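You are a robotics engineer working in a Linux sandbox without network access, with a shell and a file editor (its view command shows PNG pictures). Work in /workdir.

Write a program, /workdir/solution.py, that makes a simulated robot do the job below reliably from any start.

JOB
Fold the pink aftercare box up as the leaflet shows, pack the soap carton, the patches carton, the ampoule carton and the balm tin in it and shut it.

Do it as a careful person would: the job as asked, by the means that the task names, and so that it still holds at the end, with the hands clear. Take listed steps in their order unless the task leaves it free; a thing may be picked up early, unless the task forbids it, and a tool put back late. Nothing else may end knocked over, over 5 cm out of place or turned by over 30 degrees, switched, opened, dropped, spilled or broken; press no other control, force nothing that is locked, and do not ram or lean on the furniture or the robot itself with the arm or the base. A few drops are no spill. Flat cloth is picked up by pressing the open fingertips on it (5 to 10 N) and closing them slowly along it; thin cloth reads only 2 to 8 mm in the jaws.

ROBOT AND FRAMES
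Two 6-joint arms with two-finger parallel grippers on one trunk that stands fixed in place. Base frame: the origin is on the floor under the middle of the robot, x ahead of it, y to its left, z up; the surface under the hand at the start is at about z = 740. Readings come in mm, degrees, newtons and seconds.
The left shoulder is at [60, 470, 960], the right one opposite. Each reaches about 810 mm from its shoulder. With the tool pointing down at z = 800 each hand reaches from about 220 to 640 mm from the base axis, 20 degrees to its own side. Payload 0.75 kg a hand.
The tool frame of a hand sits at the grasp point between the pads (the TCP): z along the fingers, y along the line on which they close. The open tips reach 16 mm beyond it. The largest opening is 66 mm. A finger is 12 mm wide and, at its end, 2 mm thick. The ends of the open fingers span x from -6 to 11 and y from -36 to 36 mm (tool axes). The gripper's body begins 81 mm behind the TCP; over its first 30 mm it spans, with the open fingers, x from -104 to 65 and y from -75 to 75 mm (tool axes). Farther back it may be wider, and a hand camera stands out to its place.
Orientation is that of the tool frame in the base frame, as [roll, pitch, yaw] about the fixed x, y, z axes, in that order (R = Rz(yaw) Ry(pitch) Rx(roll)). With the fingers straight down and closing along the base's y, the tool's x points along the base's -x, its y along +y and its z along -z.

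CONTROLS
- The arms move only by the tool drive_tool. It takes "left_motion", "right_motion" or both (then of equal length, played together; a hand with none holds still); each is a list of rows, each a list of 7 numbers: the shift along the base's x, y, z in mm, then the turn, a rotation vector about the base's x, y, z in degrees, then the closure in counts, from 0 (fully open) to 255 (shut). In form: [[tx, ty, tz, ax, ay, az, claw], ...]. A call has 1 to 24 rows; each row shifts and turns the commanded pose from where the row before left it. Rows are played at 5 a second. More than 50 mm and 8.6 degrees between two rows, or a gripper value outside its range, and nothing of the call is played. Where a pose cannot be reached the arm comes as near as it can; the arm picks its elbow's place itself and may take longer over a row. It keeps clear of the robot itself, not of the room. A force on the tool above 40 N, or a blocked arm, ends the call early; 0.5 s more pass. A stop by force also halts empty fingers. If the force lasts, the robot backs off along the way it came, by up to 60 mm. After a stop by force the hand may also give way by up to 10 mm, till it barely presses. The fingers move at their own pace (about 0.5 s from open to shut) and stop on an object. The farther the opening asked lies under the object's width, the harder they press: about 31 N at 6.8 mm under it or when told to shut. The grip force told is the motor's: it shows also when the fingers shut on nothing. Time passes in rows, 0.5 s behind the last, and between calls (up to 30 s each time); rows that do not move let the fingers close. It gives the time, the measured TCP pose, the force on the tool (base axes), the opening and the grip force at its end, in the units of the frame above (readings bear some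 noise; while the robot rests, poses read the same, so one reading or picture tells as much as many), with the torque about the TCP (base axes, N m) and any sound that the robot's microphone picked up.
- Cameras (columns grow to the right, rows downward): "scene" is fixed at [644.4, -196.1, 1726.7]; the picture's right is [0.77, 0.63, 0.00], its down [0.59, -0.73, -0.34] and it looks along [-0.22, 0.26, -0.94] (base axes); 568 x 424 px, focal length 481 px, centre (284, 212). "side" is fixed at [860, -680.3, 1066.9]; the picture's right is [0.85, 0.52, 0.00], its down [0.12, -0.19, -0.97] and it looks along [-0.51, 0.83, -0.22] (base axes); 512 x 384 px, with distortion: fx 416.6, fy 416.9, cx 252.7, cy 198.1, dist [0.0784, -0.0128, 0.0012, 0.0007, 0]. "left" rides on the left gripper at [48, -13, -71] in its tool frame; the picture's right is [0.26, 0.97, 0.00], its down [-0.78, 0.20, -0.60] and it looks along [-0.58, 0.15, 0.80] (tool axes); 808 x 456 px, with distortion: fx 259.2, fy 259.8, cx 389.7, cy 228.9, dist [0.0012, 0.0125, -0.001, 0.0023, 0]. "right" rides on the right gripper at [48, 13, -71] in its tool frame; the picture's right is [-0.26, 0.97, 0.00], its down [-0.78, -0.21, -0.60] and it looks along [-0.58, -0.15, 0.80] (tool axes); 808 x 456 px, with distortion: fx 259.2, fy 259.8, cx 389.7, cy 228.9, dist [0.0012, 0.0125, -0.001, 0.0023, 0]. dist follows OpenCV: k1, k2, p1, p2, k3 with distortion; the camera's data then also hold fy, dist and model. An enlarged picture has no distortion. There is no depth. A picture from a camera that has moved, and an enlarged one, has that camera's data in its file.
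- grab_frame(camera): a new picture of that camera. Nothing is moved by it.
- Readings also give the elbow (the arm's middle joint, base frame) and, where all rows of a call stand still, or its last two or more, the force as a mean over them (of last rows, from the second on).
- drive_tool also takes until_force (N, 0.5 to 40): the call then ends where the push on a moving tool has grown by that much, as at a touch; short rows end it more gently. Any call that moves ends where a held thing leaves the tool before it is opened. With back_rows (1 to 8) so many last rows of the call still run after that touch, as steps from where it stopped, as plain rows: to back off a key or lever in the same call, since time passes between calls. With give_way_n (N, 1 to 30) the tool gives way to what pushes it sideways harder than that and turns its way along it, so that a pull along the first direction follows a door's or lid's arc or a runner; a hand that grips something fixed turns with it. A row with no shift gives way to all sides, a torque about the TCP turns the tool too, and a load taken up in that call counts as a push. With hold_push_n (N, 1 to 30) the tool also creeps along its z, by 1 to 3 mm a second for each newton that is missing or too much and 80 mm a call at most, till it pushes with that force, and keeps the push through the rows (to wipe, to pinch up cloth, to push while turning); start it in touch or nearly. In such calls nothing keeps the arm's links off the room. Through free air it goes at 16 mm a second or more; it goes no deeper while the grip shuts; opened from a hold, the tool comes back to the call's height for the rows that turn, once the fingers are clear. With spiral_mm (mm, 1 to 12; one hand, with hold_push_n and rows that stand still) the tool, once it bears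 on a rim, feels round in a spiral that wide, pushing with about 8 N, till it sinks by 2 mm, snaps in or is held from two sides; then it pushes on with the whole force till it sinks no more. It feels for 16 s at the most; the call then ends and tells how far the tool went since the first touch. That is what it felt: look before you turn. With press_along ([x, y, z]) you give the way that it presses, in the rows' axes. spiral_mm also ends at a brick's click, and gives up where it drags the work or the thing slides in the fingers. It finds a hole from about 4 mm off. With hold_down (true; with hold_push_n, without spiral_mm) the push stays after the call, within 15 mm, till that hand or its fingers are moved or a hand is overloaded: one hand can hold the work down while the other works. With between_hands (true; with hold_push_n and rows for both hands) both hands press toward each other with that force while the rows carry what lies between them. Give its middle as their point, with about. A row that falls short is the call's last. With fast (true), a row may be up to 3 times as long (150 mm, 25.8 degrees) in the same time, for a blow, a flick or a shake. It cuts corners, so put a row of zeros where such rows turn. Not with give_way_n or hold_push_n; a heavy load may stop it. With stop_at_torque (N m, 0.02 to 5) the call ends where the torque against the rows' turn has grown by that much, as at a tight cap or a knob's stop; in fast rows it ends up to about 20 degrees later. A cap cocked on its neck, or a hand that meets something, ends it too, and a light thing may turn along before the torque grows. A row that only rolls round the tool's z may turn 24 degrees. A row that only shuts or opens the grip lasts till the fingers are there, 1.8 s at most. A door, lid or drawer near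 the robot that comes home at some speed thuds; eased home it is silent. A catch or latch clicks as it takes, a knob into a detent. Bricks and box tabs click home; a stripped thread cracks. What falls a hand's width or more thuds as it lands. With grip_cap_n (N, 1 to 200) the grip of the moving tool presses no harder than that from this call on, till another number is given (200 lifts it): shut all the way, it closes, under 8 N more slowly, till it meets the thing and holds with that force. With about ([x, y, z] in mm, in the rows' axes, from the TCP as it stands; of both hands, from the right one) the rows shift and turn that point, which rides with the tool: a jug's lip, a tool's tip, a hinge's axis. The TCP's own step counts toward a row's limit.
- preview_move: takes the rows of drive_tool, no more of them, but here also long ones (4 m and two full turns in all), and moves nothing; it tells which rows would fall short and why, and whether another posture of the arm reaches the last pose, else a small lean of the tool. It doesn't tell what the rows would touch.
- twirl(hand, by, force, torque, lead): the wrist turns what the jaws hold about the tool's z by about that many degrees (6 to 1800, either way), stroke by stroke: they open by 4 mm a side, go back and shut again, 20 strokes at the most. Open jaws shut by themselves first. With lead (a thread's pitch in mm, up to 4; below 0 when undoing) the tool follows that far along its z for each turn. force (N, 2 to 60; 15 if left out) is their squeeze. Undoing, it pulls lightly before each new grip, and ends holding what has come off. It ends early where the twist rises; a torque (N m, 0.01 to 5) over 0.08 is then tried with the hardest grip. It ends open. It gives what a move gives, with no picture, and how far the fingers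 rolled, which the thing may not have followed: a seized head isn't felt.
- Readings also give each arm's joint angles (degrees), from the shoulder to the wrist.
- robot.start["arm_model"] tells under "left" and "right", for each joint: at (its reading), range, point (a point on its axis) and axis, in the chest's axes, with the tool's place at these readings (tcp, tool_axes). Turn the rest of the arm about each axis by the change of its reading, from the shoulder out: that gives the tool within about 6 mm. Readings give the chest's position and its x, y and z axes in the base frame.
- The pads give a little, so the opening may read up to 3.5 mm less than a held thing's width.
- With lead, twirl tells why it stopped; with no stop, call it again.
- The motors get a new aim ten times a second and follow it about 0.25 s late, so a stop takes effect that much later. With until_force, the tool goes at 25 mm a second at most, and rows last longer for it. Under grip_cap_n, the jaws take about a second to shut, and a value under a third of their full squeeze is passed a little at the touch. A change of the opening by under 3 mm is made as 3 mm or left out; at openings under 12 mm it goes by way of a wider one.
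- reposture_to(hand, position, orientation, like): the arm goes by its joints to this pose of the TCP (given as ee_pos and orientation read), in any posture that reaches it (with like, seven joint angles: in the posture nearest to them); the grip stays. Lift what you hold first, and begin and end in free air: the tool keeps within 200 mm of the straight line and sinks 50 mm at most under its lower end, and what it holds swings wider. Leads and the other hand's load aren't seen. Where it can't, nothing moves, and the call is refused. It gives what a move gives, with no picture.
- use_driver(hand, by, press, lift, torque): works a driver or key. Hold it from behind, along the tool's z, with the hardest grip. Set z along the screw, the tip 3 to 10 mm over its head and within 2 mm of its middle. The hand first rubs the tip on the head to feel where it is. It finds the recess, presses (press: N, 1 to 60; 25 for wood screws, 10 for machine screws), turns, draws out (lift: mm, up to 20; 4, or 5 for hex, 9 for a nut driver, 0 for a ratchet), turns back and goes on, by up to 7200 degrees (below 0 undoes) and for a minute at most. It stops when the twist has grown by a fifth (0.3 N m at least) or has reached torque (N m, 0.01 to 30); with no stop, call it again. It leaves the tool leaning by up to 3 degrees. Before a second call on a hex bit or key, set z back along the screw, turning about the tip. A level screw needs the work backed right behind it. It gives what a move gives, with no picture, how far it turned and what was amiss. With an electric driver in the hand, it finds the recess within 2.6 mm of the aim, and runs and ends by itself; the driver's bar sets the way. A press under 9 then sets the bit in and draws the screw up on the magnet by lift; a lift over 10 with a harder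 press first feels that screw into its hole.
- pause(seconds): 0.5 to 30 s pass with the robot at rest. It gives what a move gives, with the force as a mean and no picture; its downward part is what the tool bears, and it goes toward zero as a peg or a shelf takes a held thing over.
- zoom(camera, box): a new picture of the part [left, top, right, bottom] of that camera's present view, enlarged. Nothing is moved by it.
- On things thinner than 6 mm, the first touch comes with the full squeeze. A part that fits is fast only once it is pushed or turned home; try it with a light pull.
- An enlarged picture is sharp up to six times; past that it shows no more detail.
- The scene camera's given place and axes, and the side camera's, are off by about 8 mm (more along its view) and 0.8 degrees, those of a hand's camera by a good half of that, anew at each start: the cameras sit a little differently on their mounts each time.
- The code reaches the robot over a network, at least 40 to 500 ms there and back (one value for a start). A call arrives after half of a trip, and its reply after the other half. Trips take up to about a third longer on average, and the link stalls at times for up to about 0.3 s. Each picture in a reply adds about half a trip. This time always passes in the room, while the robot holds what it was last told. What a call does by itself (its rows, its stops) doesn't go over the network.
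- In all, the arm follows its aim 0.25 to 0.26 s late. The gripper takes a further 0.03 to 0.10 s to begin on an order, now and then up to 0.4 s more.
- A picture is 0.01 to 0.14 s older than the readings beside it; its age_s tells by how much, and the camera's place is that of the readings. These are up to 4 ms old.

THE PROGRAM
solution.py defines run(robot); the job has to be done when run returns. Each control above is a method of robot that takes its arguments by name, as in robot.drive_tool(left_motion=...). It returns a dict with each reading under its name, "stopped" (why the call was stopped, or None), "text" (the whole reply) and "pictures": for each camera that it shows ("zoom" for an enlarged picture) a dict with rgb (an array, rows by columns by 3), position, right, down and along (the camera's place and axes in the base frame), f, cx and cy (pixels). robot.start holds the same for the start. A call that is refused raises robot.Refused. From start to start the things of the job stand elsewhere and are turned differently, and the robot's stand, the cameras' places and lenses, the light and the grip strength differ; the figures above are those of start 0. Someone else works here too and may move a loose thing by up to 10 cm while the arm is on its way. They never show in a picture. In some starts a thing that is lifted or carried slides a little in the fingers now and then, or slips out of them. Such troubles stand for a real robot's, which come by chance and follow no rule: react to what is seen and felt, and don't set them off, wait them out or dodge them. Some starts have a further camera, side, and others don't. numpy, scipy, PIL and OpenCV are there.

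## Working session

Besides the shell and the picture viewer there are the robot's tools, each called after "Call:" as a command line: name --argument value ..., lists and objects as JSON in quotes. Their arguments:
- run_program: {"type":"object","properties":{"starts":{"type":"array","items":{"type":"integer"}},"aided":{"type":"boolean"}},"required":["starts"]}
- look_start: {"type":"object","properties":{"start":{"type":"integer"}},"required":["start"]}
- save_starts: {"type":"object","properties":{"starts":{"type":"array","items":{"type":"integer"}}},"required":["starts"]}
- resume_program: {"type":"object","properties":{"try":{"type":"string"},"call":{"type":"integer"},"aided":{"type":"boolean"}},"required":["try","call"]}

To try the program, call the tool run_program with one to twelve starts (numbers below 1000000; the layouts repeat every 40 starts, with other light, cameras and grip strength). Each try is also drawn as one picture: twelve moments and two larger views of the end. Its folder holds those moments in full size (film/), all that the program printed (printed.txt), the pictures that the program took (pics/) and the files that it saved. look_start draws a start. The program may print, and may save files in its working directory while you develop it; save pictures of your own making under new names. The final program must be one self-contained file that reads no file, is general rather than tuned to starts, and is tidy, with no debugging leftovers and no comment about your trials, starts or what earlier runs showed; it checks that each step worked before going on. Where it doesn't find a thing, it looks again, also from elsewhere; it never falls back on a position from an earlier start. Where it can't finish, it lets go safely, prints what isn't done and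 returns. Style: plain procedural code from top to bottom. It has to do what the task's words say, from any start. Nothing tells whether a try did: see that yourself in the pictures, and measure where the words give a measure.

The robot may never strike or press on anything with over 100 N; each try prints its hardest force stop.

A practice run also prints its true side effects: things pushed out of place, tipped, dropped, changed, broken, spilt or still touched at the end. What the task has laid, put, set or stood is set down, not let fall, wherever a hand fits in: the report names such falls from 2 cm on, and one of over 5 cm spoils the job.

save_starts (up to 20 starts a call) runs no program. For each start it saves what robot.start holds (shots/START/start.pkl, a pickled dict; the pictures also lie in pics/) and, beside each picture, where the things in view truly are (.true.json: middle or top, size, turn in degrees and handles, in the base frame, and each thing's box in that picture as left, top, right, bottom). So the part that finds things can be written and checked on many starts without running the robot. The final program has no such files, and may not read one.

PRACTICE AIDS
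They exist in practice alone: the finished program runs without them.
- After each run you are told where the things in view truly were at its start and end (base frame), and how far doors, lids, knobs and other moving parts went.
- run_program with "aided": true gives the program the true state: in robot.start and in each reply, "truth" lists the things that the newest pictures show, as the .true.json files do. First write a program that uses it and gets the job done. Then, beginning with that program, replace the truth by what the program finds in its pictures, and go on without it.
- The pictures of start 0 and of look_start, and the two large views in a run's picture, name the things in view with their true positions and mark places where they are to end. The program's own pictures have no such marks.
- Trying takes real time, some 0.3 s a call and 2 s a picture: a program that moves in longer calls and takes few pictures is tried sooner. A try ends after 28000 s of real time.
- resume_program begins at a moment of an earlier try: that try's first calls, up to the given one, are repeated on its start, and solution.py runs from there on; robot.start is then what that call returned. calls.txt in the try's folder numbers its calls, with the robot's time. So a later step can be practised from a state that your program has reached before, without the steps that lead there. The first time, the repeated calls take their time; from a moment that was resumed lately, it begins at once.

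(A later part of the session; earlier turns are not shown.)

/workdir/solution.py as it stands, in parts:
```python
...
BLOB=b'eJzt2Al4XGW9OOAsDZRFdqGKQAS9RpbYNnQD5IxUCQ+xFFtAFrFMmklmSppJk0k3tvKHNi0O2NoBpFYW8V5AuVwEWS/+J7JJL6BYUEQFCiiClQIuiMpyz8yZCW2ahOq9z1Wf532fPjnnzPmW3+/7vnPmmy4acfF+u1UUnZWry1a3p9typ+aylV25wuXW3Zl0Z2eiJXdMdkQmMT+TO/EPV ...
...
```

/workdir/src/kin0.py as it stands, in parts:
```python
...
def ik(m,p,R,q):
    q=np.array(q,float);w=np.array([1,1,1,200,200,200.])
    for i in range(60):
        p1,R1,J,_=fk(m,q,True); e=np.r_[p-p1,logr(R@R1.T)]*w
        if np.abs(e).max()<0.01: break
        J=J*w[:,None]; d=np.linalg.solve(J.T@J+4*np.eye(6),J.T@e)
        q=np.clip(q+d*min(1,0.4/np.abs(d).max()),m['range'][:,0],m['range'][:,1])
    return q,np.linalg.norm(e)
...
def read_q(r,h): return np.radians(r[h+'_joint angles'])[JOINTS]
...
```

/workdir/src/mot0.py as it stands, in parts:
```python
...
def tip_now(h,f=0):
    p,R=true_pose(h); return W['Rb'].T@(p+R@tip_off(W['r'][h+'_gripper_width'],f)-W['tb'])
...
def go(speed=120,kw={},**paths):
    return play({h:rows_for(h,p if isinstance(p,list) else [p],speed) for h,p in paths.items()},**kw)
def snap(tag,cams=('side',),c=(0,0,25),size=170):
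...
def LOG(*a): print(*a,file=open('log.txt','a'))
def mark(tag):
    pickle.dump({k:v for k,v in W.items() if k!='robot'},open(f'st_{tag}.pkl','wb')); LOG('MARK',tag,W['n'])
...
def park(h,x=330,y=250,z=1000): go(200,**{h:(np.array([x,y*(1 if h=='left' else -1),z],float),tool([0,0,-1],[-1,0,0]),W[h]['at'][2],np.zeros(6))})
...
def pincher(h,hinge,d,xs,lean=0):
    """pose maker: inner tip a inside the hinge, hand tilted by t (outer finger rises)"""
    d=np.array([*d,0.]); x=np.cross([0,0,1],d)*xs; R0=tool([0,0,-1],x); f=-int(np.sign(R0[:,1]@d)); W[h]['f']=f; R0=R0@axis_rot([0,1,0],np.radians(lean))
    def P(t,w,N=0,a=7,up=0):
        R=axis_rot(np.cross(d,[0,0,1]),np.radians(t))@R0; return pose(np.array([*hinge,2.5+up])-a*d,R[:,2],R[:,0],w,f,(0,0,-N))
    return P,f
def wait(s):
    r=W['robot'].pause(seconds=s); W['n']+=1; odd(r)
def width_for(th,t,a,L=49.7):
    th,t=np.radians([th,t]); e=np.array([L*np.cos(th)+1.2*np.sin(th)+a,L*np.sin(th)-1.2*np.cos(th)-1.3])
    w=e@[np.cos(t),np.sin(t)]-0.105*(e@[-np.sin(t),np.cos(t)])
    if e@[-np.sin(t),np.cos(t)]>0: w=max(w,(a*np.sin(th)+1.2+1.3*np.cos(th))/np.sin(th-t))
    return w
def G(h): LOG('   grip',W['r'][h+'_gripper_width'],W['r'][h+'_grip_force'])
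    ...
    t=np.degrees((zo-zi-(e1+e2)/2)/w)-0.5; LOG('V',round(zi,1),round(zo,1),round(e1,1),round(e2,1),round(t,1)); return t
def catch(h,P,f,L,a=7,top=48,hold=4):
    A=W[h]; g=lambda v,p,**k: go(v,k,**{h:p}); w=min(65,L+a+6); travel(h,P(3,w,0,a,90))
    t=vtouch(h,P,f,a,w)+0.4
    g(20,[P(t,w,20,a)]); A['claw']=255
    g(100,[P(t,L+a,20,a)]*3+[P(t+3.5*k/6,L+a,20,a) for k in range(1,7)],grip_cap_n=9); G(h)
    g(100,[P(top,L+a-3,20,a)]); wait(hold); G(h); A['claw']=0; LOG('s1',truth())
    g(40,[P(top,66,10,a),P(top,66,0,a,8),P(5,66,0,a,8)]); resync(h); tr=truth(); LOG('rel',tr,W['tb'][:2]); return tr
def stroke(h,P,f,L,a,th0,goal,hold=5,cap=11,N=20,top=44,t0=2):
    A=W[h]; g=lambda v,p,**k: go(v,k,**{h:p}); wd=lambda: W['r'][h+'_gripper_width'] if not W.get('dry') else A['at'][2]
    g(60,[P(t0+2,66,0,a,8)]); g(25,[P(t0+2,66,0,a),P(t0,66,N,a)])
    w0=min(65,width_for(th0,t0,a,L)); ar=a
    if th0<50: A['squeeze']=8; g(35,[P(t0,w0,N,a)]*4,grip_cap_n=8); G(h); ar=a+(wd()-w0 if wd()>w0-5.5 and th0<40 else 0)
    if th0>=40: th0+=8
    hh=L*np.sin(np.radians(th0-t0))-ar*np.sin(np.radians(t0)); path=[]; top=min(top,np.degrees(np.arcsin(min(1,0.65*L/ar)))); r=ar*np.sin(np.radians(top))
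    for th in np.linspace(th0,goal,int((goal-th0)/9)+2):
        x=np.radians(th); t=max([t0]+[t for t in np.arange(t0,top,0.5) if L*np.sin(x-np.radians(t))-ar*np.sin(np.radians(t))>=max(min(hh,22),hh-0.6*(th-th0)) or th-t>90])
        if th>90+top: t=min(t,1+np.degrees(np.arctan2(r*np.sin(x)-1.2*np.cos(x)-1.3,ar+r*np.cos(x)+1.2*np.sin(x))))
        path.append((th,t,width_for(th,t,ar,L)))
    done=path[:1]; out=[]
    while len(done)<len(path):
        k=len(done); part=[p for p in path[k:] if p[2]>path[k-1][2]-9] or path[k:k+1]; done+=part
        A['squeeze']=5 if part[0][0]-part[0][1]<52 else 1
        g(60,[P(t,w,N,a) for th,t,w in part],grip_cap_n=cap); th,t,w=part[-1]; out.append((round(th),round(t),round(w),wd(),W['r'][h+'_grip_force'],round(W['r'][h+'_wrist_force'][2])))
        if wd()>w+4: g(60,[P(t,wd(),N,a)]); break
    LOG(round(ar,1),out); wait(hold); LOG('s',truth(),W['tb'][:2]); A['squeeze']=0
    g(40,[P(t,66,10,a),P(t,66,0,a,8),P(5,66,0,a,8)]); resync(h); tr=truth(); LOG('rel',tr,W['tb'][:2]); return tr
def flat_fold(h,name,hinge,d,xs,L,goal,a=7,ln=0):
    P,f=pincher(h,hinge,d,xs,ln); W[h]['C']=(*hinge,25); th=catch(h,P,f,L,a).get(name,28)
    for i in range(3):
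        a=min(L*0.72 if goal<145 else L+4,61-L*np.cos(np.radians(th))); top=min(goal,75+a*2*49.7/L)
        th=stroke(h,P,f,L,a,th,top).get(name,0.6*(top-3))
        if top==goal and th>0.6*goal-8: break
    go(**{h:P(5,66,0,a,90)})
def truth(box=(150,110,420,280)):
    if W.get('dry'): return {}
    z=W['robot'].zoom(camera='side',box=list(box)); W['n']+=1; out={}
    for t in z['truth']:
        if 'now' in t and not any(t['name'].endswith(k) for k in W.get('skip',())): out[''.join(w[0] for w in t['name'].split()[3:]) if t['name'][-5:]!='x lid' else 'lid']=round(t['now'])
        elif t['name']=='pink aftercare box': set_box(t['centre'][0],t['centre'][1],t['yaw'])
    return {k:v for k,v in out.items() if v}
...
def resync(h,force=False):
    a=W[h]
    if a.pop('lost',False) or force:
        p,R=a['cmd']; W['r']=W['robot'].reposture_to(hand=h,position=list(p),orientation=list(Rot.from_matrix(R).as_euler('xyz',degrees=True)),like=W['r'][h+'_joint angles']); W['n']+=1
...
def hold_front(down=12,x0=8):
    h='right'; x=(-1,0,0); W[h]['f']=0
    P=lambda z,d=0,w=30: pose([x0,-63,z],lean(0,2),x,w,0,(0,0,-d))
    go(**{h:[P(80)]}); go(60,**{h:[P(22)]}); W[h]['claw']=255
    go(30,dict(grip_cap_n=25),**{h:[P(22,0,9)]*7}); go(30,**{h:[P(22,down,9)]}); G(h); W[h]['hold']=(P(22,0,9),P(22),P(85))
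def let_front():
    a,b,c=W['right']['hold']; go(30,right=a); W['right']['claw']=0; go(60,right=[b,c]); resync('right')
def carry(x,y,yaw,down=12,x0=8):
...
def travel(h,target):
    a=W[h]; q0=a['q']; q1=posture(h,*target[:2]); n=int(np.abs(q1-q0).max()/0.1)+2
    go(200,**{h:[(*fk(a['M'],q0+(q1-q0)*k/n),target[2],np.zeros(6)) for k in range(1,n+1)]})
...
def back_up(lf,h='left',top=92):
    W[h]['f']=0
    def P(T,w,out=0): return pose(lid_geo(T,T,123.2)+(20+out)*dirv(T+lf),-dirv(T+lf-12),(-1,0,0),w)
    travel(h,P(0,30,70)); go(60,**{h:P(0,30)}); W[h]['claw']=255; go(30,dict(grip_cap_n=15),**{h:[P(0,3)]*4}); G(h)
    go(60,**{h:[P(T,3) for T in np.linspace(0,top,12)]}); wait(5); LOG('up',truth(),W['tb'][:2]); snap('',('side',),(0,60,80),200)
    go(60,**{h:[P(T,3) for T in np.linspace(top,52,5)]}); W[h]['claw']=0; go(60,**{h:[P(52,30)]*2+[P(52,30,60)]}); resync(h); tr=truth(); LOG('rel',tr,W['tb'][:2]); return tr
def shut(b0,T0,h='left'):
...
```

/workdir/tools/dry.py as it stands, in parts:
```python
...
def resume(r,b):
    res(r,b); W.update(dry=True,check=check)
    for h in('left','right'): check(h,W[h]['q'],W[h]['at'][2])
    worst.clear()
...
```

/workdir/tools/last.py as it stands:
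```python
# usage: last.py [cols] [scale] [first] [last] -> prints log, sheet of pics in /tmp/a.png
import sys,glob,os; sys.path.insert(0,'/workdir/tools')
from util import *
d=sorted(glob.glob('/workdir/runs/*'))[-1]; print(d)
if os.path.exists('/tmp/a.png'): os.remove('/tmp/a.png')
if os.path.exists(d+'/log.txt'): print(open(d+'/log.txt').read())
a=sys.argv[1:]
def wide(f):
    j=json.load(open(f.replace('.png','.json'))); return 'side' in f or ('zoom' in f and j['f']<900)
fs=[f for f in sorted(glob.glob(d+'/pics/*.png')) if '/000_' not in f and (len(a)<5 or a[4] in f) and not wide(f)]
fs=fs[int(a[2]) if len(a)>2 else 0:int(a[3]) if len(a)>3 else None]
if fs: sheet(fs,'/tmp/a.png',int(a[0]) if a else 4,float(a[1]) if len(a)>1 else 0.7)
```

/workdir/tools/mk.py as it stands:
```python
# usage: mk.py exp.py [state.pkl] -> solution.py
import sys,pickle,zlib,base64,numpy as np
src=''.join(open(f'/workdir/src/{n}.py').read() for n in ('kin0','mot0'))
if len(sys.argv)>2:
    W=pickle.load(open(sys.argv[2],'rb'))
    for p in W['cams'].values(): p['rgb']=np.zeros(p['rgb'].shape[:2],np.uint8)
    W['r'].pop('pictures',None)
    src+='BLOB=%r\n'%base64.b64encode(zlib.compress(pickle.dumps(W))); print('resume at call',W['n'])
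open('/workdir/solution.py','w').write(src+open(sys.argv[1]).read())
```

Call:
resume_program --try "042_start5" --call 547 --aided true

```text
start 5: the program ran to its end; ended at 1081 s after 58 calls; force stops 0; side effects: none; picture: runs/043_start5/film.png
truly, at the start (base frame, mm): pink aftercare box middle [338.0, 89.0, 741.0], turned -21.0 degrees; soap carton middle [477.0, -87.0, 758.0], turned -48.0 degrees; pink aftercare box inside top [339.0, 91.0, 743.0], turned -21.0 degrees; patches carton middle [626.0, -88.0, 757.0], turned -48.0 degrees; ampoule carton middle [559.0, -13.0, 757.0], turned -48.0 degrees; balm tin middle [544.0, -161.0, 757.0], turned -48.0 degrees; pink aftercare box back wall middle [371.0, 176.0, 741.0], turned to -0.0 degrees (shut 90.0, open 0.0); pink aftercare box front wall middle [306.0, 3.0, 741.0], turned to -0.0 degrees (shut 90.0, open 0.0); pink aftercare box left side middle [233.0, 129.0, 741.0], turned to -0.0 degrees (shut 90.0, open 0.0); pink aftercare box right side middle [443.0, 50.0, 741.0], turned to -0.0 degrees (shut 90.0, open 0.0); pink aftercare box left back ear middle [266.0, 215.0, 741.0], turned to 0.0 degrees (shut 90.0, open 0.0); pink aftercare box wall top middle [295.0, -24.0, 741.0], turned to -0.0 degrees (shut 90.0, open 0.0); pink aftercare box right back ear middle [475.0, 136.0, 741.0], turned to 0.0 degrees (shut 90.0, open 0.0); pink aftercare box left front ear middle [201.0, 42.0, 741.0], turned to -0.0 degrees (shut 90.0, open 0.0); pink aftercare box right front ear middle [410.0, -37.0, 741.0], turned to -0.0 degrees (shut 90.0, open 0.0); pink aftercare box inner wall middle [285.0, -51.0, 741.0], turned to -0.0 degrees (shut 90.0, open 0.0)
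truly, at the end (base frame, mm): pink aftercare box middle [322.0, 106.0, 742.0], turned 12.0 degrees; soap carton middle [480.0, -94.0, 758.0], turned -46.0 degrees; pink aftercare box inside top [322.0, 108.0, 743.0], turned 12.0 degrees; patches carton middle [628.0, -90.0, 757.0], turned -46.0 degrees; ampoule carton middle [559.0, -18.0, 757.0], turned -46.0 degrees; balm tin middle [549.0, -166.0, 757.0], turned -46.0 degrees; pink aftercare box right lid wing middle [382.0, 305.0, 750.0], turned to 26.3 degrees (shut 90.0, open 0.0); pink aftercare box lid flap middle [274.0, 338.0, 762.0], turned to 98.8 degrees (shut 90.0, open 0.0); pink aftercare box lid middle [286.0, 282.0, 741.0], turned to 0.0 degrees (shut 90.0, open 0.0); pink aftercare box right back ear middle [366.0, 184.0, 768.0], turned to 82.0 degrees (shut 90.0, open 0.0); pink aftercare box back wall middle [303.0, 196.0, 742.0], turned to -0.0 degrees (shut 90.0, open 0.0); pink aftercare box left lid wing middle [203.0, 267.0, 760.0], turned to 85.0 degrees (shut 90.0, open 0.0); pink aftercare box left back ear middle [251.0, 159.0, 768.0], turned to 84.9 degrees (shut 90.0, open 0.0); pink aftercare box right side middle [407.0, 124.0, 767.0], turned to 88.9 degrees (shut 90.0, open 0.0); pink aftercare box left side middle [237.0, 88.0, 767.0], turned to 88.9 degrees (shut 90.0, open 0.0); pink aftercare box wall top middle [335.0, 44.0, 793.0], turned to 82.4 degrees (shut 90.0, open 0.0)
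truly, parts that move: pink aftercare box back wall turns from 90 (shut) to 0 (open) degrees: -0 at the start, -1.5 to -0 on the way, -0 at the end; pink aftercare box front wall turns from 90 (shut) to 0 (open) degrees: -0 at the start, -0 to 89.7 on the way, 89.5 at the end; pink aftercare box left side turns from 90 (shut) to 0 (open) degrees: -0 at the start, -0 to 89 on the way, 88.9 at the end; pink aftercare box right side turns from 90 (shut) to 0 (open) degrees: -0 at the start, -0 to 89 on the way, 88.9 at the end; pink aftercare box left back ear turns from 90 (shut) to 0 (open) degrees: 0 at the start, 0 to 85.5 on the way, 84.9 at the end; pink aftercare box wall top turns from 90 (shut) to 0 (open) degrees: -0 at the start, -0 to 85 on the way, 82.4 at the end; pink aftercare box right back ear turns from 90 (shut) to 0 (open) degrees: 0 at the start, 0 to 82.4 on the way, 82 at the end; pink aftercare box left front ear turns from 90 (shut) to 0 (open) degrees: -0 at the start, -0 to -0 on the way, -0 at the end
```

```bash
cd /workdir && python tools/last.py 2 1
cat > exp/e5.py <<'E'
def main(robot):
    resume(robot,BLOB); truth(); hold_front(); W['skip']=('side','front ear','wall top','inner wall','front wall')
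    tr=back_up(99); mark('back')
    shut(tr.get('bw',52),tr.get('bw',52)+tr.get('lid',0)); let_front(); park('right'); wait(10); LOG(truth()); snap('',('side',),(0,0,50),150); mark('shut')
E
python tools/mk.py exp/e5.py `ls -d runs/* | tail -1`/st_rw.pkl && python tools/dry.py
```

```text
/workdir/runs/043_start5
   grip 54.1 1.4
20.6 [(61, 32, 53, 48.2, 0.1, 10), (79, 36, 46, 39.3, 0.0, 11), (88, 36, 41, 38.6, 0.1, 14), (97, 36, 35, 32.7, 0.0, 14), (106, 36, 29, 25.4, 0.2, 15), (115, 36, 22, 19.1, 0.0, 21), (124, 36, 18, 13.9, 0.1, 23)]
s {'rlw': 14, 'lf': 99, 'llw': 85} [370. 118.]
rel {'rlw': 14, 'lf': 99, 'llw': 85} [377. 129.]
   grip 62.4 6.8
21.7 [(64, 35, 54, 49.2, 2.0, 9), (81, 36, 46, 42.6, 5.1, 8), (89, 36, 41, 41.9, 5.2, 11), (98, 36, 35, 39.6, 9.5, 12)]
s {'rlw': 45, 'lf': 99, 'llw': 85} [367. 126.]
rel {'rlw': 24, 'lf': 99, 'llw': 85} [358. 123.]
   grip 65.7 7.2
27.7 [(59, 22, 58, 55.4, 4.8, 9), (76, 32, 52, 47.9, 1.3, 8), (85, 36, 49, 44.2, 1.4, 10), (94, 36, 43, 43.6, 5.7, 12), (102, 36, 37, 39.6, 7.2, 18), (111, 36, 31, 39.3, 10.5, 20)]
s {'rlw': 50, 'lf': 99, 'llw': 85} [350. 120.]
rel {'rlw': 26, 'lf': 99, 'llw': 85} [340. 116.]
   grip 66.0 7.8
28.7 [(61, 21, 58, 55.1, 2.3, 8), (78, 30, 52, 47.9, 3.0, 8), (95, 36, 43, 40.3, 6.9, 23), (104, 36, 37, 40.3, 10.6, 24), (113, 36, 31, 40.3, 10.0, 24)]
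s {'rlw': 45, 'lf': 99, 'llw': 85} [331. 112.]
rel {'rlw': 26, 'lf': 99, 'llw': 85} [322. 106.]
MARK rw 605

resume at call 605
  call 606 {'rreach': 11}
  call 607 {'rreach': 12, 'rlim': 8}
  call 608 {'rlim': 8}
  call 609 {'rlim': 8}
unreachable left 10 [309. 181. 917.] [ 58.  47.  67. -24. 126.  67.]
unreachable left 10 [309. 181. 917.] [ 58.  47.  67. -24. 126.  67.] 
```

```bash
cd /workdir && grep -h -A1 "^[0-9][0-9.]* \[(" runs/03[2-5]*/log.txt | grep -v '^--' | cut -c1-260 | tail -32
```

```text
18.0 [(67, 31, 54, 51.2, 7.7, 22), (83, 43, 49, 45.9, 8.9, 24), (91, 44, 44, 45.5, 9.1, 28), (99, 44, 38, 45.5, 8.9, 31)]
s {'ls': 78} [380. 164.]
25.2 [(93, 42, 48, 42.2, 0.1, 19), (101, 44, 43, 38.9, 0.0, 22), (109, 44, 36, 32.3, 0.1, 23), (117, 44, 29, 25.7, 0.0, 22), (125, 44, 22, 18.8, 0.2, 24)]
s {'ls': 126} [381. 163.]
35.8 [(123, 44, 33, 30.4, 0.0, 22), (132, 44, 27, 25.1, 0.0, 22), (140, 43, 23, 22.4, 3.4, 8)]
s {'ls': 137, 'lbe': -6, 'lfe': -6} [383. 162.]
13.7 [(63, 44, 56, 51.2, 0.0, 6), (80, 44, 48, 40.6, 0.0, 13), (89, 44, 42, 36.0, 0.0, 19), (98, 44, 36, 35.3, 0.0, 16)]
s {'rs': 3, 'ls': 81} [343. 156.]
13.5 [(63, 44, 56, 50.8, 0.1, 8), (81, 44, 47, 40.3, 0.1, 19), (89, 44, 42, 35.6, 0.0, 18), (98, 44, 36, 35.3, 0.1, 16)]
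s {'rs': 3, 'ls': 81} [333. 163.]
13.5 [(63, 44, 56, 50.2, 0.1, 13), (81, 44, 47, 40.9, 0.0, 16), (89, 44, 42, 34.6, 0.1, 13), (98, 44, 36, 35.0, 0.0, 16)]
s {'rs': 2, 'ls': 80} [324. 170.]
20.4 [(67, 30, 56, 52.1, 3.2, 8), (83, 42, 50, 45.5, 0.4, 13), (91, 44, 46, 43.6, 9.9, 23), (99, 44, 40, 43.6, 10.5, 20), (108, 44, 34, 43.6, 10.1, 22)]
s {'rs': 66, 'ls': 80} [322. 175.]
18.9 [(81, 38, 49, 42.6, 0.1, 10), (90, 44, 46, 39.6, 0.0, 23), (99, 44, 39, 36.6, 0.2, 23), (108, 44, 32, 29.7, 0.1, 24), (117, 44, 25, 20.8, 0.1, 19)]
s {'rs': 124, 'ls': 80, 'lfe': 4} [312. 189.]
35.8 [(116, 43, 38, 36.0, 0.0, 26), (124, 44, 32, 30.4, 0.0, 26), (140, 43, 23, 23.8, 5.7, 21)]
s {'rs': 143, 'rfe': -18, 'rbe': -18, 'ls': 80, 'lfe': 2} [313. 190.]
```

```bash
cd /workdir && cat > exp/e5.py <<'E'
def main(robot):
    resume(robot,BLOB); h='left'; A=W[h]
    def L(tag):
        q=read_q(W['r'],h); qc=ik(A['M'],*A['cmd'],q)[0]
        LOG(tag,tip_now(h,f).round(1),'q',np.degrees(q).round(),'q+dq-want',np.degrees(q+A['dq']-A['q']).round(1),'cmd-q',np.degrees(qc-q).round(1),A['dir'].round(1),W['r'][h+'_wrist_force'])
    for hinge,d,xs,ln in (((60,194),(1,0),1,8),((-20,194),(0,1),1,0)):
        P,f=pincher(h,hinge,d,xs,ln); travel(h,P(3,50,0,20,90)); go(left=P(3,50,0,20,10)); go(25,left=[P(3,50,0,20),P(3,50,20,20)]); L(3)
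        for t in (10,17,24,31,38): go(60,left=P(t,50,20,20)); L(t)
        go(40,left=[P(t,50,0,20,8),P(5,50,0,20,8)]); go(left=P(5,50,0,20,90)); truth(); LOG(W['tb'])
E
python tools/mk.py exp/e5.py runs/042_start5/st_flap.pkl && python tools/dry.py
```

```text
resume at call 547
3 10 17 24 31 38 Traceback (most recent call last):
  File "/workdir/tools/dry.py", line 41, in <module>
    W.update(dry=True,check=check); G['run'](Fake()); print()
                                    ~~~~~~~~^^^^^^^^
  File "<string>", line 137, in run
  File "<string>", line 318, in main
  File "/workdir/tools/dry.py", line 40, in <lambda>
    G['resume']=resume; G["LOG"]=lambda *a:print(a[0],end=" ") if a[0]!="   grip" else 0; G['mark']=lambda t:None
                                                                  ^^^^^^^^^^^^^^^
ValueError: The truth value of an array with more than one element is ambiguous. Use a.any() or a.all()
```

Call:
resume_program --try "042_start5" --call 547 --aided true

```text
start 5: the program ran to its end; ended at 1014 s after 22 calls; force stops 0; side effects: care box front is still touched; care box inner is still touched; picture: runs/044_start5/film.png
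truly, at the start (base frame, mm): pink aftercare box middle [338.0, 89.0, 741.0], turned -21.0 degrees; soap carton middle [477.0, -87.0, 758.0], turned -48.0 degrees; pink aftercare box inside top [339.0, 91.0, 743.0], turned -21.0 degrees; patches carton middle [626.0, -88.0, 757.0], turned -48.0 degrees; ampoule carton middle [559.0, -13.0, 757.0], turned -48.0 degrees; balm tin middle [544.0, -161.0, 757.0], turned -48.0 degrees; pink aftercare box back wall middle [371.0, 176.0, 741.0], turned to -0.0 degrees (shut 90.0, open 0.0); pink aftercare box front wall middle [306.0, 3.0, 741.0], turned to -0.0 degrees (shut 90.0, open 0.0); pink aftercare box left side middle [233.0, 129.0, 741.0], turned to -0.0 degrees (shut 90.0, open 0.0); pink aftercare box right side middle [443.0, 50.0, 741.0], turned to -0.0 degrees (shut 90.0, open 0.0); pink aftercare box left back ear middle [266.0, 215.0, 741.0], turned to 0.0 degrees (shut 90.0, open 0.0); pink aftercare box wall top middle [295.0, -24.0, 741.0], turned to -0.0 degrees (shut 90.0, open 0.0); pink aftercare box right back ear middle [475.0, 136.0, 741.0], turned to 0.0 degrees (shut 90.0, open 0.0); pink aftercare box left front ear middle [201.0, 42.0, 741.0], turned to -0.0 degrees (shut 90.0, open 0.0); pink aftercare box right front ear middle [410.0, -37.0, 741.0], turned to -0.0 degrees (shut 90.0, open 0.0); pink aftercare box inner wall middle [285.0, -51.0, 741.0], turned to -0.0 degrees (shut 90.0, open 0.0)
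truly, at the end (base frame, mm): pink aftercare box middle [361.0, 102.0, 742.0], turned -17.0 degrees; soap carton middle [480.0, -94.0, 758.0], turned -46.0 degrees; pink aftercare box inside top [361.0, 104.0, 743.0], turned -17.0 degrees; patches carton middle [628.0, -90.0, 757.0], turned -46.0 degrees; ampoule carton middle [559.0, -18.0, 757.0], turned -46.0 degrees; balm tin middle [549.0, -166.0, 757.0], turned -46.0 degrees; pink aftercare box inner wall middle [343.0, 44.0, 768.0], turned to 96.8 degrees (shut 90.0, open 0.0); pink aftercare box front wall middle [341.0, 38.0, 767.0], turned to 89.6 degrees (shut 90.0, open 0.0); pink aftercare box wall top middle [342.0, 41.0, 793.0], turned to 83.7 degrees (shut 90.0, open 0.0); pink aftercare box right side middle [444.0, 76.0, 767.0], turned to 88.9 degrees (shut 90.0, open 0.0); pink aftercare box lid flap middle [433.0, 333.0, 763.0], turned to 86.9 degrees (shut 90.0, open 0.0); pink aftercare box left lid wing middle [335.0, 301.0, 760.0], turned to 85.4 degrees (shut 90.0, open 0.0); pink aftercare box lid middle [414.0, 273.0, 741.0], turned to 0.3 degrees (shut 90.0, open 0.0); pink aftercare box left side middle [278.0, 128.0, 767.0], turned to 88.9 degrees (shut 90.0, open 0.0); pink aftercare box right back ear middle [437.0, 148.0, 768.0], turned to 82.3 degrees (shut 90.0, open 0.0); pink aftercare box left back ear middle [325.0, 182.0, 768.0], turned to 85.2 degrees (shut 90.0, open 0.0)
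truly, parts that move: pink aftercare box back wall turns from 90 (shut) to 0 (open) degrees: -0 at the start, -0.6 to -0 on the way, -0.4 at the end; pink aftercare box front wall turns from 90 (shut) to 0 (open) degrees: -0 at the start, -0 to 89.6 on the way, 89.6 at the end; pink aftercare box left side turns from 90 (shut) to 0 (open) degrees: -0 at the start, -0 to 88.9 on the way, 88.9 at the end; pink aftercare box right side turns from 90 (shut) to 0 (open) degrees: -0 at the start, -0 to 88.9 on the way, 88.9 at the end; pink aftercare box left back ear turns from 90 (shut) to 0 (open) degrees: 0 at the start, 0 to 85.2 on the way, 85.2 at the end; pink aftercare box wall top turns from 90 (shut) to 0 (open) degrees: -0 at the start, -0 to 83.9 on the way, 83.7 at the end; pink aftercare box right back ear turns from 90 (shut) to 0 (open) degrees: 0 at the start, 0 to 82.3 on the way, 82.3 at the end; pink aftercare box left front ear turns from 90 (shut) to 0 (open) degrees: -0 at the start, -0 to -0 on the way, -0 at the end
```

```bash
cd /workdir && python tools/last.py 2 1 | tr -s ' '
```

```text
/workdir/runs/044_start5
3 [ 36. 194.9 1.7] q [ 30. 39. 93. -12. 48. -66.] q+dq-want [-0.2 -0.4 0.8 0.3 -0.3 0.1] cmd-q [ 0.4 1.9 0.6 0.6 -0.2 0.6] [ 1. 1. 1. 1. -1. 1.] [-0.1, 1.2, 25.7]
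10 [ 35.7 194.9 1.9] q [ 31. 35. 100. -17. 39. -60.] q+dq-want [-0.1 -0.3 0.5 0.5 0.3 0.4] cmd-q [ 0.4 0.2 0.9 -0. -0.6 0.4] [ 1. -1. 1. -1. -1. 1.] [5.1, -1.7, 11.5]
17 [ 35.6 195. 1.8] q [ 32. 33. 106. -25. 30. -51.] q+dq-want [-0.3 -0.2 0.4 1.2 0.4 -0.3] cmd-q [ 0.5 0.2 1.1 -0.6 -0.5 1.1] [ 1. -1. 1. -1. -1. 1.] [4.1, -1.5, 12.4]
24 [ 35.5 195.2 2.1] q [ 32. 30. 112. -42. 22. -33.] q+dq-want [-0.2 -0.3 0.5 1.6 0.2 -0.5] cmd-q [ 0.5 0.4 1. -1. -0.3 1.4] [ 1. -1. 1. -1. -1. 1.] [3.0, -1.8, 12.8]
31 [ 35.4 195.1 2.4] q [ 34. 29. 118. -74. 18. 1.] q+dq-want [-0.2 -0.4 0.8 1.1 -0. 0.4] cmd-q [ 0.4 0.5 0.8 -0.4 -0.5 0.5] [ 1. -1. 1. -1. -1. 1.] [2.9, -0.3, 12.8]
38 [ 35.5 195.1 2.6] q [ 35. 29. 123. -109. 20. 38.] q+dq-want [-0.2 -0.5 0.7 1.5 -0.5 -0.1] cmd-q [ 0.4 0.6 1. -0.8 -0.2 0.9] [ 1. -1. 1. -1. 1. 1.] [3.1, -1.0, 12.0]
[361. 102. 740.]
3 [-22.5 175.4 1.4] q [ 29. 29. 112. -6. 40. 18.] q+dq-want [-0.1 -0.2 0.7 -0.1 -0.5 0.1] cmd-q [-0.1 1.6 0.7 -0.4 0.3 0.4] [-1. 1. 1. -1. -0.9 1. ] [1.6, -1.2, 25.8]
10 [-22.3 175.3 1.7] q [ 32. 30. 111. -15. 44. 29.] q+dq-want [-0.2 -0. 0.4 0.4 -0. -0. ] cmd-q [ 0.4 1.4 -0.2 -0.4 0.1 0.5] [ 1. 1. -1. -1. 1. 1.] [-6.6, 3.5, 25.0]
17 [-22.5 175.3 1.9] q [ 36. 31. 109. -22. 48. 37.] q+dq-want [-0.2 -0.2 0.7 0.4 -0.5 0. ] cmd-q [ 0.5 1.6 -0.6 0. 0.4 0.5] [ 1. 1. -1. -1. 1. 1.] [-4.8, 4.2, 24.4]
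24 [-22.7 175.4 1.9] q [ 39. 33. 107. -28. 54. 44.] q+dq-want [-0.3 -0.2 0.5 0.6 -0.3 -0.1] cmd-q [ 0.5 1.6 -0.5 0.2 0.1 0.7] [ 1. 1. -1. -1. 1. 1.] [-6.1, 4.8, 24.5]
31 [-22.7 175.4 2. ] q [ 42. 36. 104. -33. 60. 50.] q+dq-want [-0.3 -0.2 0.4 0.8 -0.3 0.1] cmd-q [ 0.6 1.5 -0.4 0.4 -0.2 0.5] [ 1. 1. -1. -1. 1. 1.] [-4.7, 4.8, 24.4]
38 [-22.7 175.8 2.3] q [ 45. 39. 101. -37. 66. 54.] q+dq-want [-0.2 -0.2 0.4 0.7 -0.3 0.2] cmd-q [ 0.5 1.4 -0.5 0.9 -0.5 0.4] [ 1. 1. -1. -1. 1. 1.] [-3.5, 4.4, 24.0]
[361. 102. 740.]
```

```bash
cd /workdir && sed -i 's/if a\[0\]!="   grip" else 0/if str(a[0])!="   grip" else 0/' tools/dry.py && python - <<'E'
s=open('src/mot0.py').read()
s=s.replace("        if wd()>w+4: g(60","        if W.get('dbg'): snap(str(out[-1]),('side',h),W['dbg'],80)\n        if wd()>w+4: g(60")
s=s.replace("    w0=min(65,width_for(th0,t0,a,L)); ar=a\n","    w0=min(65,width_for(th0,t0,a,L)); ar=a\n    if W.get('dbg'): snap('down',('side',h),W['dbg'],80)\n")
open('src/mot0.py','w').write(s)
E
cat > exp/e5.py <<'E'
def main(robot):
    resume(robot,BLOB); let_front(); park('right'); truth(); W['dbg']=(82,194,25)
    P,f=pincher('left',(82,194),(1,0),1,8); L=42; goal=145; travel('left',P(3,66,0,20,90))
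    th=stroke('left',P,f,L,16,22,110,top=44)
E
python tools/mk.py exp/e5.py runs/042_start5/st_flap.pkl && python tools/dry.py
```

```text
resume at call 547
  call 548 {'rlim': 8}
  call 549 {'rreach': 10, 'rlim': 8}
down (66, 33, 47, np.float64(47.32171549582773), 0.0, -3) (84, 44, 42, np.float64(42.122020360159205), 0.0, -3) (92, 44, 37, np.float64(37.24022939163723), 0.0, -3) (101, 44, 32, np.float64(31.76341486235707), 0.0, -3) (110, 44, 26, np.float64(25.820518715372078), 0.0, -3) 16.0 s rel 
```

Call:
resume_program --try "042_start5" --call 547 --aided true

```text
start 5: the program ran to its end; ended at 1015 s after 30 calls; force stops 0; side effects: none; picture: runs/045_start5/film.png
truly, at the start (base frame, mm): pink aftercare box middle [338.0, 89.0, 741.0], turned -21.0 degrees; soap carton middle [477.0, -87.0, 758.0], turned -48.0 degrees; pink aftercare box inside top [339.0, 91.0, 743.0], turned -21.0 degrees; patches carton middle [626.0, -88.0, 757.0], turned -48.0 degrees; ampoule carton middle [559.0, -13.0, 757.0], turned -48.0 degrees; balm tin middle [544.0, -161.0, 757.0], turned -48.0 degrees; pink aftercare box back wall middle [371.0, 176.0, 741.0], turned to -0.0 degrees (shut 90.0, open 0.0); pink aftercare box front wall middle [306.0, 3.0, 741.0], turned to -0.0 degrees (shut 90.0, open 0.0); pink aftercare box left side middle [233.0, 129.0, 741.0], turned to -0.0 degrees (shut 90.0, open 0.0); pink aftercare box right side middle [443.0, 50.0, 741.0], turned to -0.0 degrees (shut 90.0, open 0.0); pink aftercare box left back ear middle [266.0, 215.0, 741.0], turned to 0.0 degrees (shut 90.0, open 0.0); pink aftercare box wall top middle [295.0, -24.0, 741.0], turned to -0.0 degrees (shut 90.0, open 0.0); pink aftercare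 box right back ear middle [475.0, 136.0, 741.0], turned to 0.0 degrees (shut 90.0, open 0.0); pink aftercare box left front ear middle [201.0, 42.0, 741.0], turned to -0.0 degrees (shut 90.0, open 0.0); pink aftercare box right front ear middle [410.0, -37.0, 741.0], turned to -0.0 degrees (shut 90.0, open 0.0); pink aftercare box inner wall middle [285.0, -51.0, 741.0], turned to -0.0 degrees (shut 90.0, open 0.0)
truly, at the end (base frame, mm): pink aftercare box middle [356.0, 111.0, 742.0], turned -9.0 degrees; soap carton middle [480.0, -94.0, 758.0], turned -46.0 degrees; pink aftercare box inside top [356.0, 112.0, 743.0], turned -9.0 degrees; patches carton middle [628.0, -90.0, 757.0], turned -46.0 degrees; ampoule carton middle [559.0, -18.0, 757.0], turned -46.0 degrees; balm tin middle [549.0, -166.0, 757.0], turned -46.0 degrees; pink aftercare box right lid wing middle [483.0, 275.0, 750.0], turned to 25.4 degrees (shut 90.0, open 0.0); pink aftercare box lid middle [385.0, 288.0, 741.0], turned to 0.0 degrees (shut 90.0, open 0.0); pink aftercare box lid flap middle [394.0, 345.0, 762.0], turned to 98.9 degrees (shut 90.0, open 0.0); pink aftercare box right back ear middle [425.0, 167.0, 768.0], turned to 82.0 degrees (shut 90.0, open 0.0); pink aftercare box back wall middle [371.0, 202.0, 742.0], turned to -0.0 degrees (shut 90.0, open 0.0); pink aftercare box right side middle [442.0, 97.0, 767.0], turned to 88.9 degrees (shut 90.0, open 0.0); pink aftercare box left lid wing middle [303.0, 304.0, 760.0], turned to 85.1 degrees (shut 90.0, open 0.0); pink aftercare box left back ear middle [309.0, 185.0, 768.0], turned to 84.9 degrees (shut 90.0, open 0.0); box leaflet middle [659.0, 493.0, 873.0], turned -48.0 degrees; pink aftercare box inner wall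 middle [347.0, 52.0, 768.0], turned to 96.7 degrees (shut 90.0, open 0.0)
truly, parts that move: pink aftercare box back wall turns from 90 (shut) to 0 (open) degrees: -0 at the start, -0.9 to -0 on the way, -0 at the end; pink aftercare box front wall turns from 90 (shut) to 0 (open) degrees: -0 at the start, -0 to 89.6 on the way, 89.5 at the end; pink aftercare box left side turns from 90 (shut) to 0 (open) degrees: -0 at the start, -0 to 88.9 on the way, 88.9 at the end; pink aftercare box right side turns from 90 (shut) to 0 (open) degrees: -0 at the start, -0 to 88.9 on the way, 88.9 at the end; pink aftercare box left back ear turns from 90 (shut) to 0 (open) degrees: 0 at the start, 0 to 85.2 on the way, 84.9 at the end; pink aftercare box wall top turns from 90 (shut) to 0 (open) degrees: -0 at the start, -0 to 83.9 on the way, 82.4 at the end; pink aftercare box right back ear turns from 90 (shut) to 0 (open) degrees: 0 at the start, 0 to 82.3 on the way, 82 at the end; pink aftercare box left front ear turns from 90 (shut) to 0 (open) degrees: -0 at the start, -0 to -0 on the way, -0 at the end
```

```bash
cd /workdir && python tools/last.py 4 0.6 | sed "s/'iw.*'rlw/'rlw/" | cut -c1-230
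```

```text
/workdir/runs/045_start5
down 556 {'box': [370.0, 118.0, 742.0, -17.0, 0], 'rlw': 16, 'lf': 99, 'rbe': 82, 'llw': 85, 'rs': 89, 'lbe': 85, 'ls': 89} ('l', [63.6, 194.3, 1.6], [-6.0, 3.5, 22.1]) ('r', [66.3, -354.1, 266.2], [3.7, 3.8, 0.0])
   grip 61.1 6.5
(66, 30, 52, 48.2, 3.8, 9) 560 {'box': [368.0, 117.0, 742.0, -16.0, 0], 'rlw': 52, 'lf': 99, 'rbe': 82, 'llw': 85, 'lbe': 85, 'rs': 89, 'ls': 89, 'iw': 97} ('l', [65.0, 194.8, 2.7], [8.3, -4.2, 9.4]) ('r', [66.2, -354.2, 266.2], [
(84, 41, 47, 37.3, 14.0, 17) 563 {'box': [364.0, 114.0, 742.0, -13.0, 0], 'rlw': 51, 'lf': 99, 'rbe': 82, 'llw': 85, 'rs': 89, 'lbe': 85, 'ls': 89, 'iw': 97} ('l', [66.5, 195.6, 4.5], [5.1, -2.0, 16.6]) ('r', [66.2, -354.2, 266.2]
(92, 44, 42, 39.6, 10.6, 23) 566 {'box': [364.0, 114.0, 742.0, -13.0, 0], 'rlw': 53, 'lf': 99, 'rbe': 82, 'llw': 85, 'rs': 89, 'lbe': 85, 'ls': 89, 'iw': 97} ('l', [65.3, 195.3, 2.8], [2.9, -0.2, 22.7]) ('r', [66.2, -354.2, 266.2]
(101, 44, 37, 39.6, 10.5, 22) 569 {'box': [364.0, 114.0, 742.0, -13.0, 0], 'rlw': 53, 'lf': 99, 'rbe': 82, 'llw': 85, 'rs': 89, 'lbe': 85, 'ls': 89, 'iw': 97} ('l', [65.3, 195.2, 2.8], [5.0, -2.0, 22.2]) ('r', [66.2, -354.2, 266.2
(110, 44, 31, 39.6, 9.5, 22) 572 {'box': [364.0, 114.0, 742.0, -13.0, 0], 'rlw': 53, 'lf': 99, 'rbe': 82, 'llw': 85, 'rs': 89, 'lbe': 85, 'ls': 89, 'iw': 97} ('l', [65.1, 195.2, 2.9], [6.5, -2.4, 22.5]) ('r', [66.2, -354.2, 266.2]
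22.5 [(66, 30, 52, 48.2, 3.8, 9), (84, 41, 47, 37.3, 14.0, 17), (92, 44, 42, 39.6, 10.6, 23), (101, 44, 37, 39.6, 10.5, 22), (110, 44, 31, 39.6, 9.5, 22)]
s {'rlw': 53, 'lf': 99, 'llw': 85} [363. 114.]
rel {'rlw': 25, 'lf': 99, 'llw': 85} [356. 111.]
```

View /tmp/a.png

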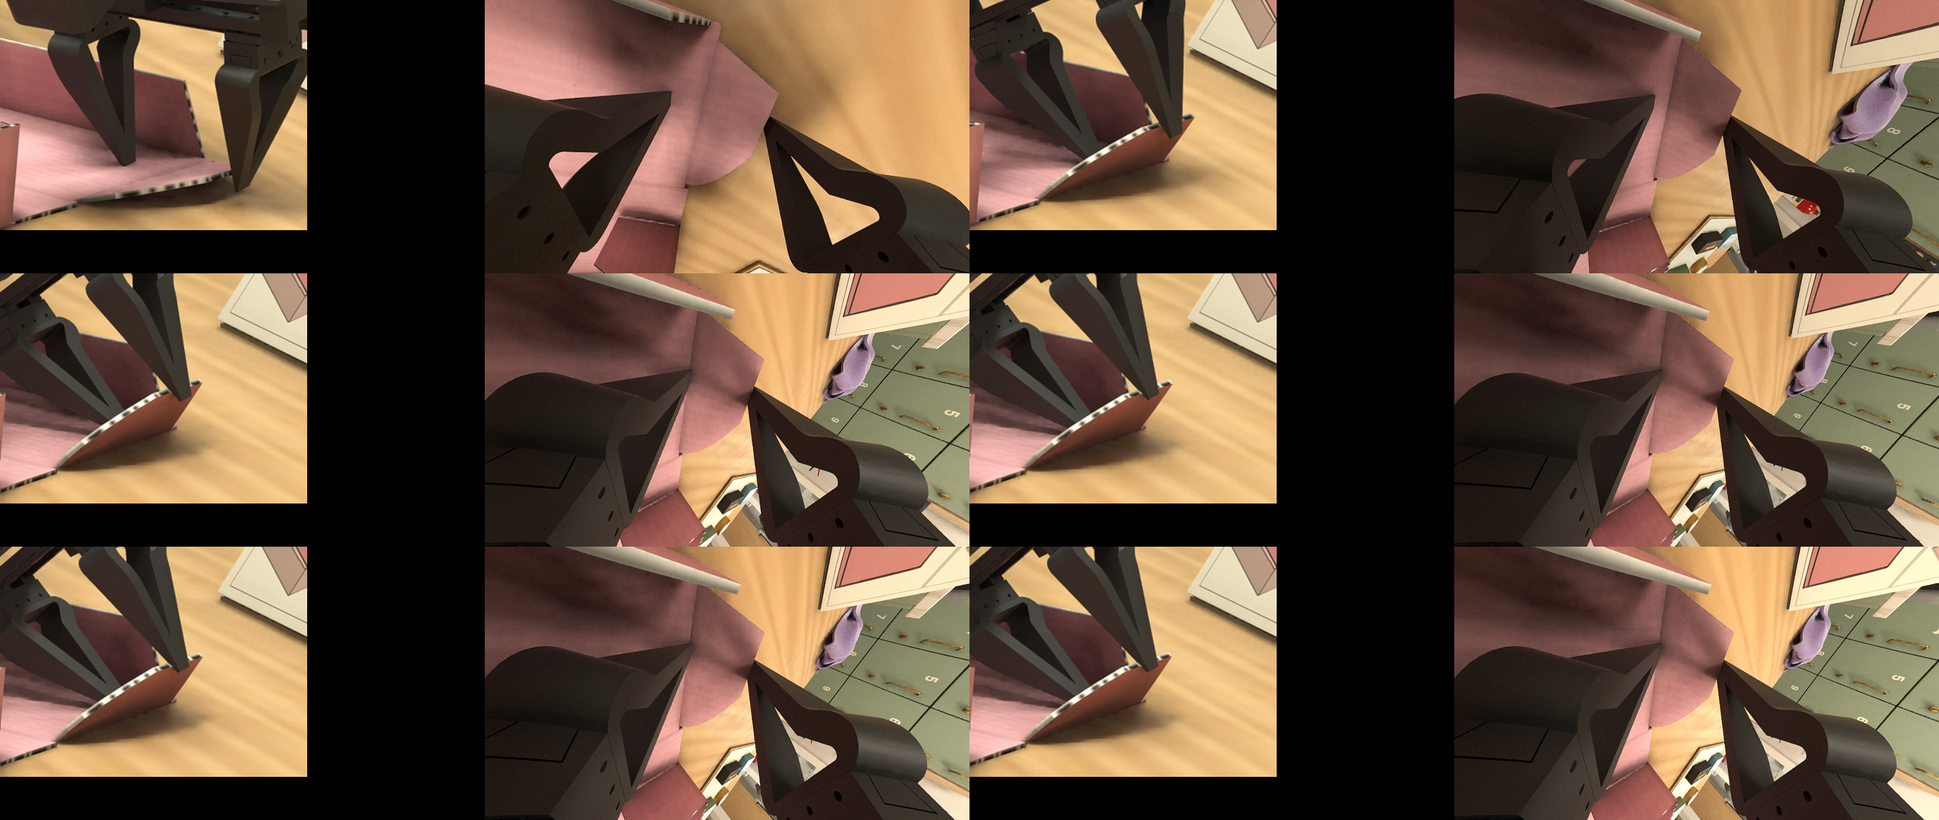

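```bash
cd /workdir && python - <<'E'
s=open('src/mot0.py').read()
s=s.replace("def catch(h,P,f,L,a=7,top=48,hold=4):","def catch(h,P,f,L,a=7,top=48,hold=4,N=20):")
s=s.replace("g(20,[P(t,w,20,a)]); A['claw']=255","g(20,[P(t,w,N,a)]); A['claw']=255")
s=s.replace("g(100,[P(t,L+a,20,a)]*3+[P(t+3.5*k/6,L+a,20,a) for k in range(1,7)],grip_cap_n=9); G(h)","g(100,[P(t,L+a,N,a)]*3+[P(t+3.5*k/6,L+a,N,a) for k in range(1,7)],grip_cap_n=8); G(h)")
s=s.replace("g(100,[P(top,L+a-3,20,a)])","g(100,[P(top,L+a-3,N,a)])")
s=s.replace("g(60,[P(t,w,N,a) for th,t,w in part],grip_cap_n=cap)","g(60,[P(t,w,N,a) for th,t,w in part],grip_cap_n=8 if part[0][0]<105 else cap)")
s=s.replace("def flat_fold(h,name,hinge,d,xs,L,goal,a=7,ln=0):","def flat_fold(h,name,hinge,d,xs,L,goal,a=7,ln=0,N=21):")
s=s.replace("th=catch(h,P,f,L,a).get(name,28)","th=catch(h,P,f,L,a,N=N).get(name,28)").replace("th=stroke(h,P,f,L,a,th,top).get","th=stroke(h,P,f,L,a,th,top,N=N).get")
s=s.replace("a=min(L*0.72 if goal<145 else L+4,61-L*np.cos(np.radians(th)))","a=min(L*0.72 if goal<145 else L+4,58-L*np.cos(np.radians(th)))")
s=s.replace("go(60,right=[b,c]); resync('right')","go(60,right=[b]*5+[c]); resync('right')")
open('src/mot0.py','w').write(s)
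E
cat > exp/e5.py <<'E'
def main(robot):
    resume(robot,BLOB); let_front(); park('right'); truth(); LOG(W['tb'])
    W['skip']=('side','front ear','wall top','inner wall','front wall','back ear')
    flat_fold('left','rlw',(82,194),(1,0),1,42,146,a=5,ln=8,N=26); mark('rw')
    flat_fold('left','llw',(-82,194),(-1,0),1,42,146); mark('lw')
    flat_fold('left','lf',(0,240.7),(0,1),1,43.3,152); mark('flap'); snap('',('side','left'),(0,150,25),170)
E
python tools/mk.py exp/e5.py runs/041_start5/st_be.pkl && python tools/dry.py
```

```text
resume at call 417
  call 418 {'rlim': 8}
  call 419 {'rreach': 10, 'rlim': 8}
[363. 103. 740.] V s1 rel 20.9 s rel 45.7 s rel V s1 rel 20.9 s rel 45.7 s rel V s1 rel 19.8 s rel 43.5 s rel  
```

Call:
resume_program --try "041_start5" --call 417 --aided true

```text
start 5: the program ran to its end; ended at 1018 s after 144 calls; force stops 0; side effects: none; picture: runs/046_start5/film.png
truly, at the start (base frame, mm): pink aftercare box middle [338.0, 89.0, 741.0], turned -21.0 degrees; soap carton middle [477.0, -87.0, 758.0], turned -48.0 degrees; pink aftercare box inside top [339.0, 91.0, 743.0], turned -21.0 degrees; patches carton middle [626.0, -88.0, 757.0], turned -48.0 degrees; ampoule carton middle [559.0, -13.0, 757.0], turned -48.0 degrees; balm tin middle [544.0, -161.0, 757.0], turned -48.0 degrees; pink aftercare box back wall middle [371.0, 176.0, 741.0], turned to -0.0 degrees (shut 90.0, open 0.0); pink aftercare box front wall middle [306.0, 3.0, 741.0], turned to -0.0 degrees (shut 90.0, open 0.0); pink aftercare box left side middle [233.0, 129.0, 741.0], turned to -0.0 degrees (shut 90.0, open 0.0); pink aftercare box right side middle [443.0, 50.0, 741.0], turned to -0.0 degrees (shut 90.0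, open 0.0); pink aftercare box left back ear middle [266.0, 215.0, 741.0], turned to 0.0 degrees (shut 90.0, open 0.0); pink aftercare box wall top middle [295.0, -24.0, 741.0], turned to -0.0 degrees (shut 90.0, open 0.0); pink aftercare box right back ear middle [475.0, 136.0, 741.0], turned to 0.0 degrees (shut 90.0, open 0.0); pink aftercare box left front ear middle [201.0, 42.0, 741.0], turned to -0.0 degrees (shut 90.0, open 0.0); pink aftercare box right front ear middle [410.0, -37.0, 741.0], turned to -0.0 degrees (shut 90.0, open 0.0); pink aftercare box inner wall middle [285.0, -51.0, 741.0], turned to -0.0 degrees (shut 90.0, open 0.0)
truly, at the end (base frame, mm): pink aftercare box middle [355.0, 80.0, 742.0], turned -23.0 degrees; soap carton middle [480.0, -94.0, 758.0], turned -46.0 degrees; pink aftercare box inside top [355.0, 82.0, 743.0], turned -23.0 degrees; patches carton middle [628.0, -90.0, 757.0], turned -46.0 degrees; ampoule carton middle [559.0, -18.0, 757.0], turned -46.0 degrees; balm tin middle [549.0, -166.0, 757.0], turned -46.0 degrees; pink aftercare box lid flap middle [449.0, 301.0, 763.0], turned to 91.9 degrees (shut 90.0, open 0.0); pink aftercare box lid middle [425.0, 245.0, 742.0], turned to 0.0 degrees (shut 90.0, open 0.0); pink aftercare box right lid wing middle [501.0, 216.0, 760.0], turned to 90.9 degrees (shut 90.0, open 0.0); pink aftercare box left lid wing middle [350.0, 280.0, 760.0], turned to 87.0 degrees (shut 90.0, open 0.0); pink aftercare box back wall middle [391.0, 165.0, 742.0], turned to -0.0 degrees (shut 90.0, open 0.0); pink aftercare box right back ear middle [435.0, 119.0, 768.0], turned to 81.9 degrees (shut 90.0, open 0.0); pink aftercare box left back ear middle [327.0, 164.0, 768.0], turned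 to 85.0 degrees (shut 90.0, open 0.0); pink aftercare box right side middle [435.0, 46.0, 767.0], turned to 88.9 degrees (shut 90.0, open 0.0); pink aftercare box left side middle [275.0, 114.0, 767.0], turned to 88.9 degrees (shut 90.0, open 0.0); box leaflet middle [659.0, 493.0, 873.0], turned -48.0 degrees
truly, parts that move: pink aftercare box back wall turns from 90 (shut) to 0 (open) degrees: -0 at the start, -0.9 to -0 on the way, -0 at the end; pink aftercare box front wall turns from 90 (shut) to 0 (open) degrees: -0 at the start, -0 to 89.6 on the way, 89.5 at the end; pink aftercare box left side turns from 90 (shut) to 0 (open) degrees: -0 at the start, -0 to 89 on the way, 88.9 at the end; pink aftercare box right side turns from 90 (shut) to 0 (open) degrees: -0 at the start, -0 to 89 on the way, 88.9 at the end; pink aftercare box left back ear turns from 90 (shut) to 0 (open) degrees: 0 at the start, 0 to 85.5 on the way, 85 at the end; pink aftercare box wall top turns from 90 (shut) to 0 (open) degrees: -0 at the start, -0 to 85 on the way, 83.4 at the end; pink aftercare box right back ear turns from 90 (shut) to 0 (open) degrees: 0 at the start, 0 to 82.4 on the way, 81.9 at the end; pink aftercare box left front ear turns from 90 (shut) to 0 (open) degrees: -0 at the start, -0 to -0 on the way, -0 at the end
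```

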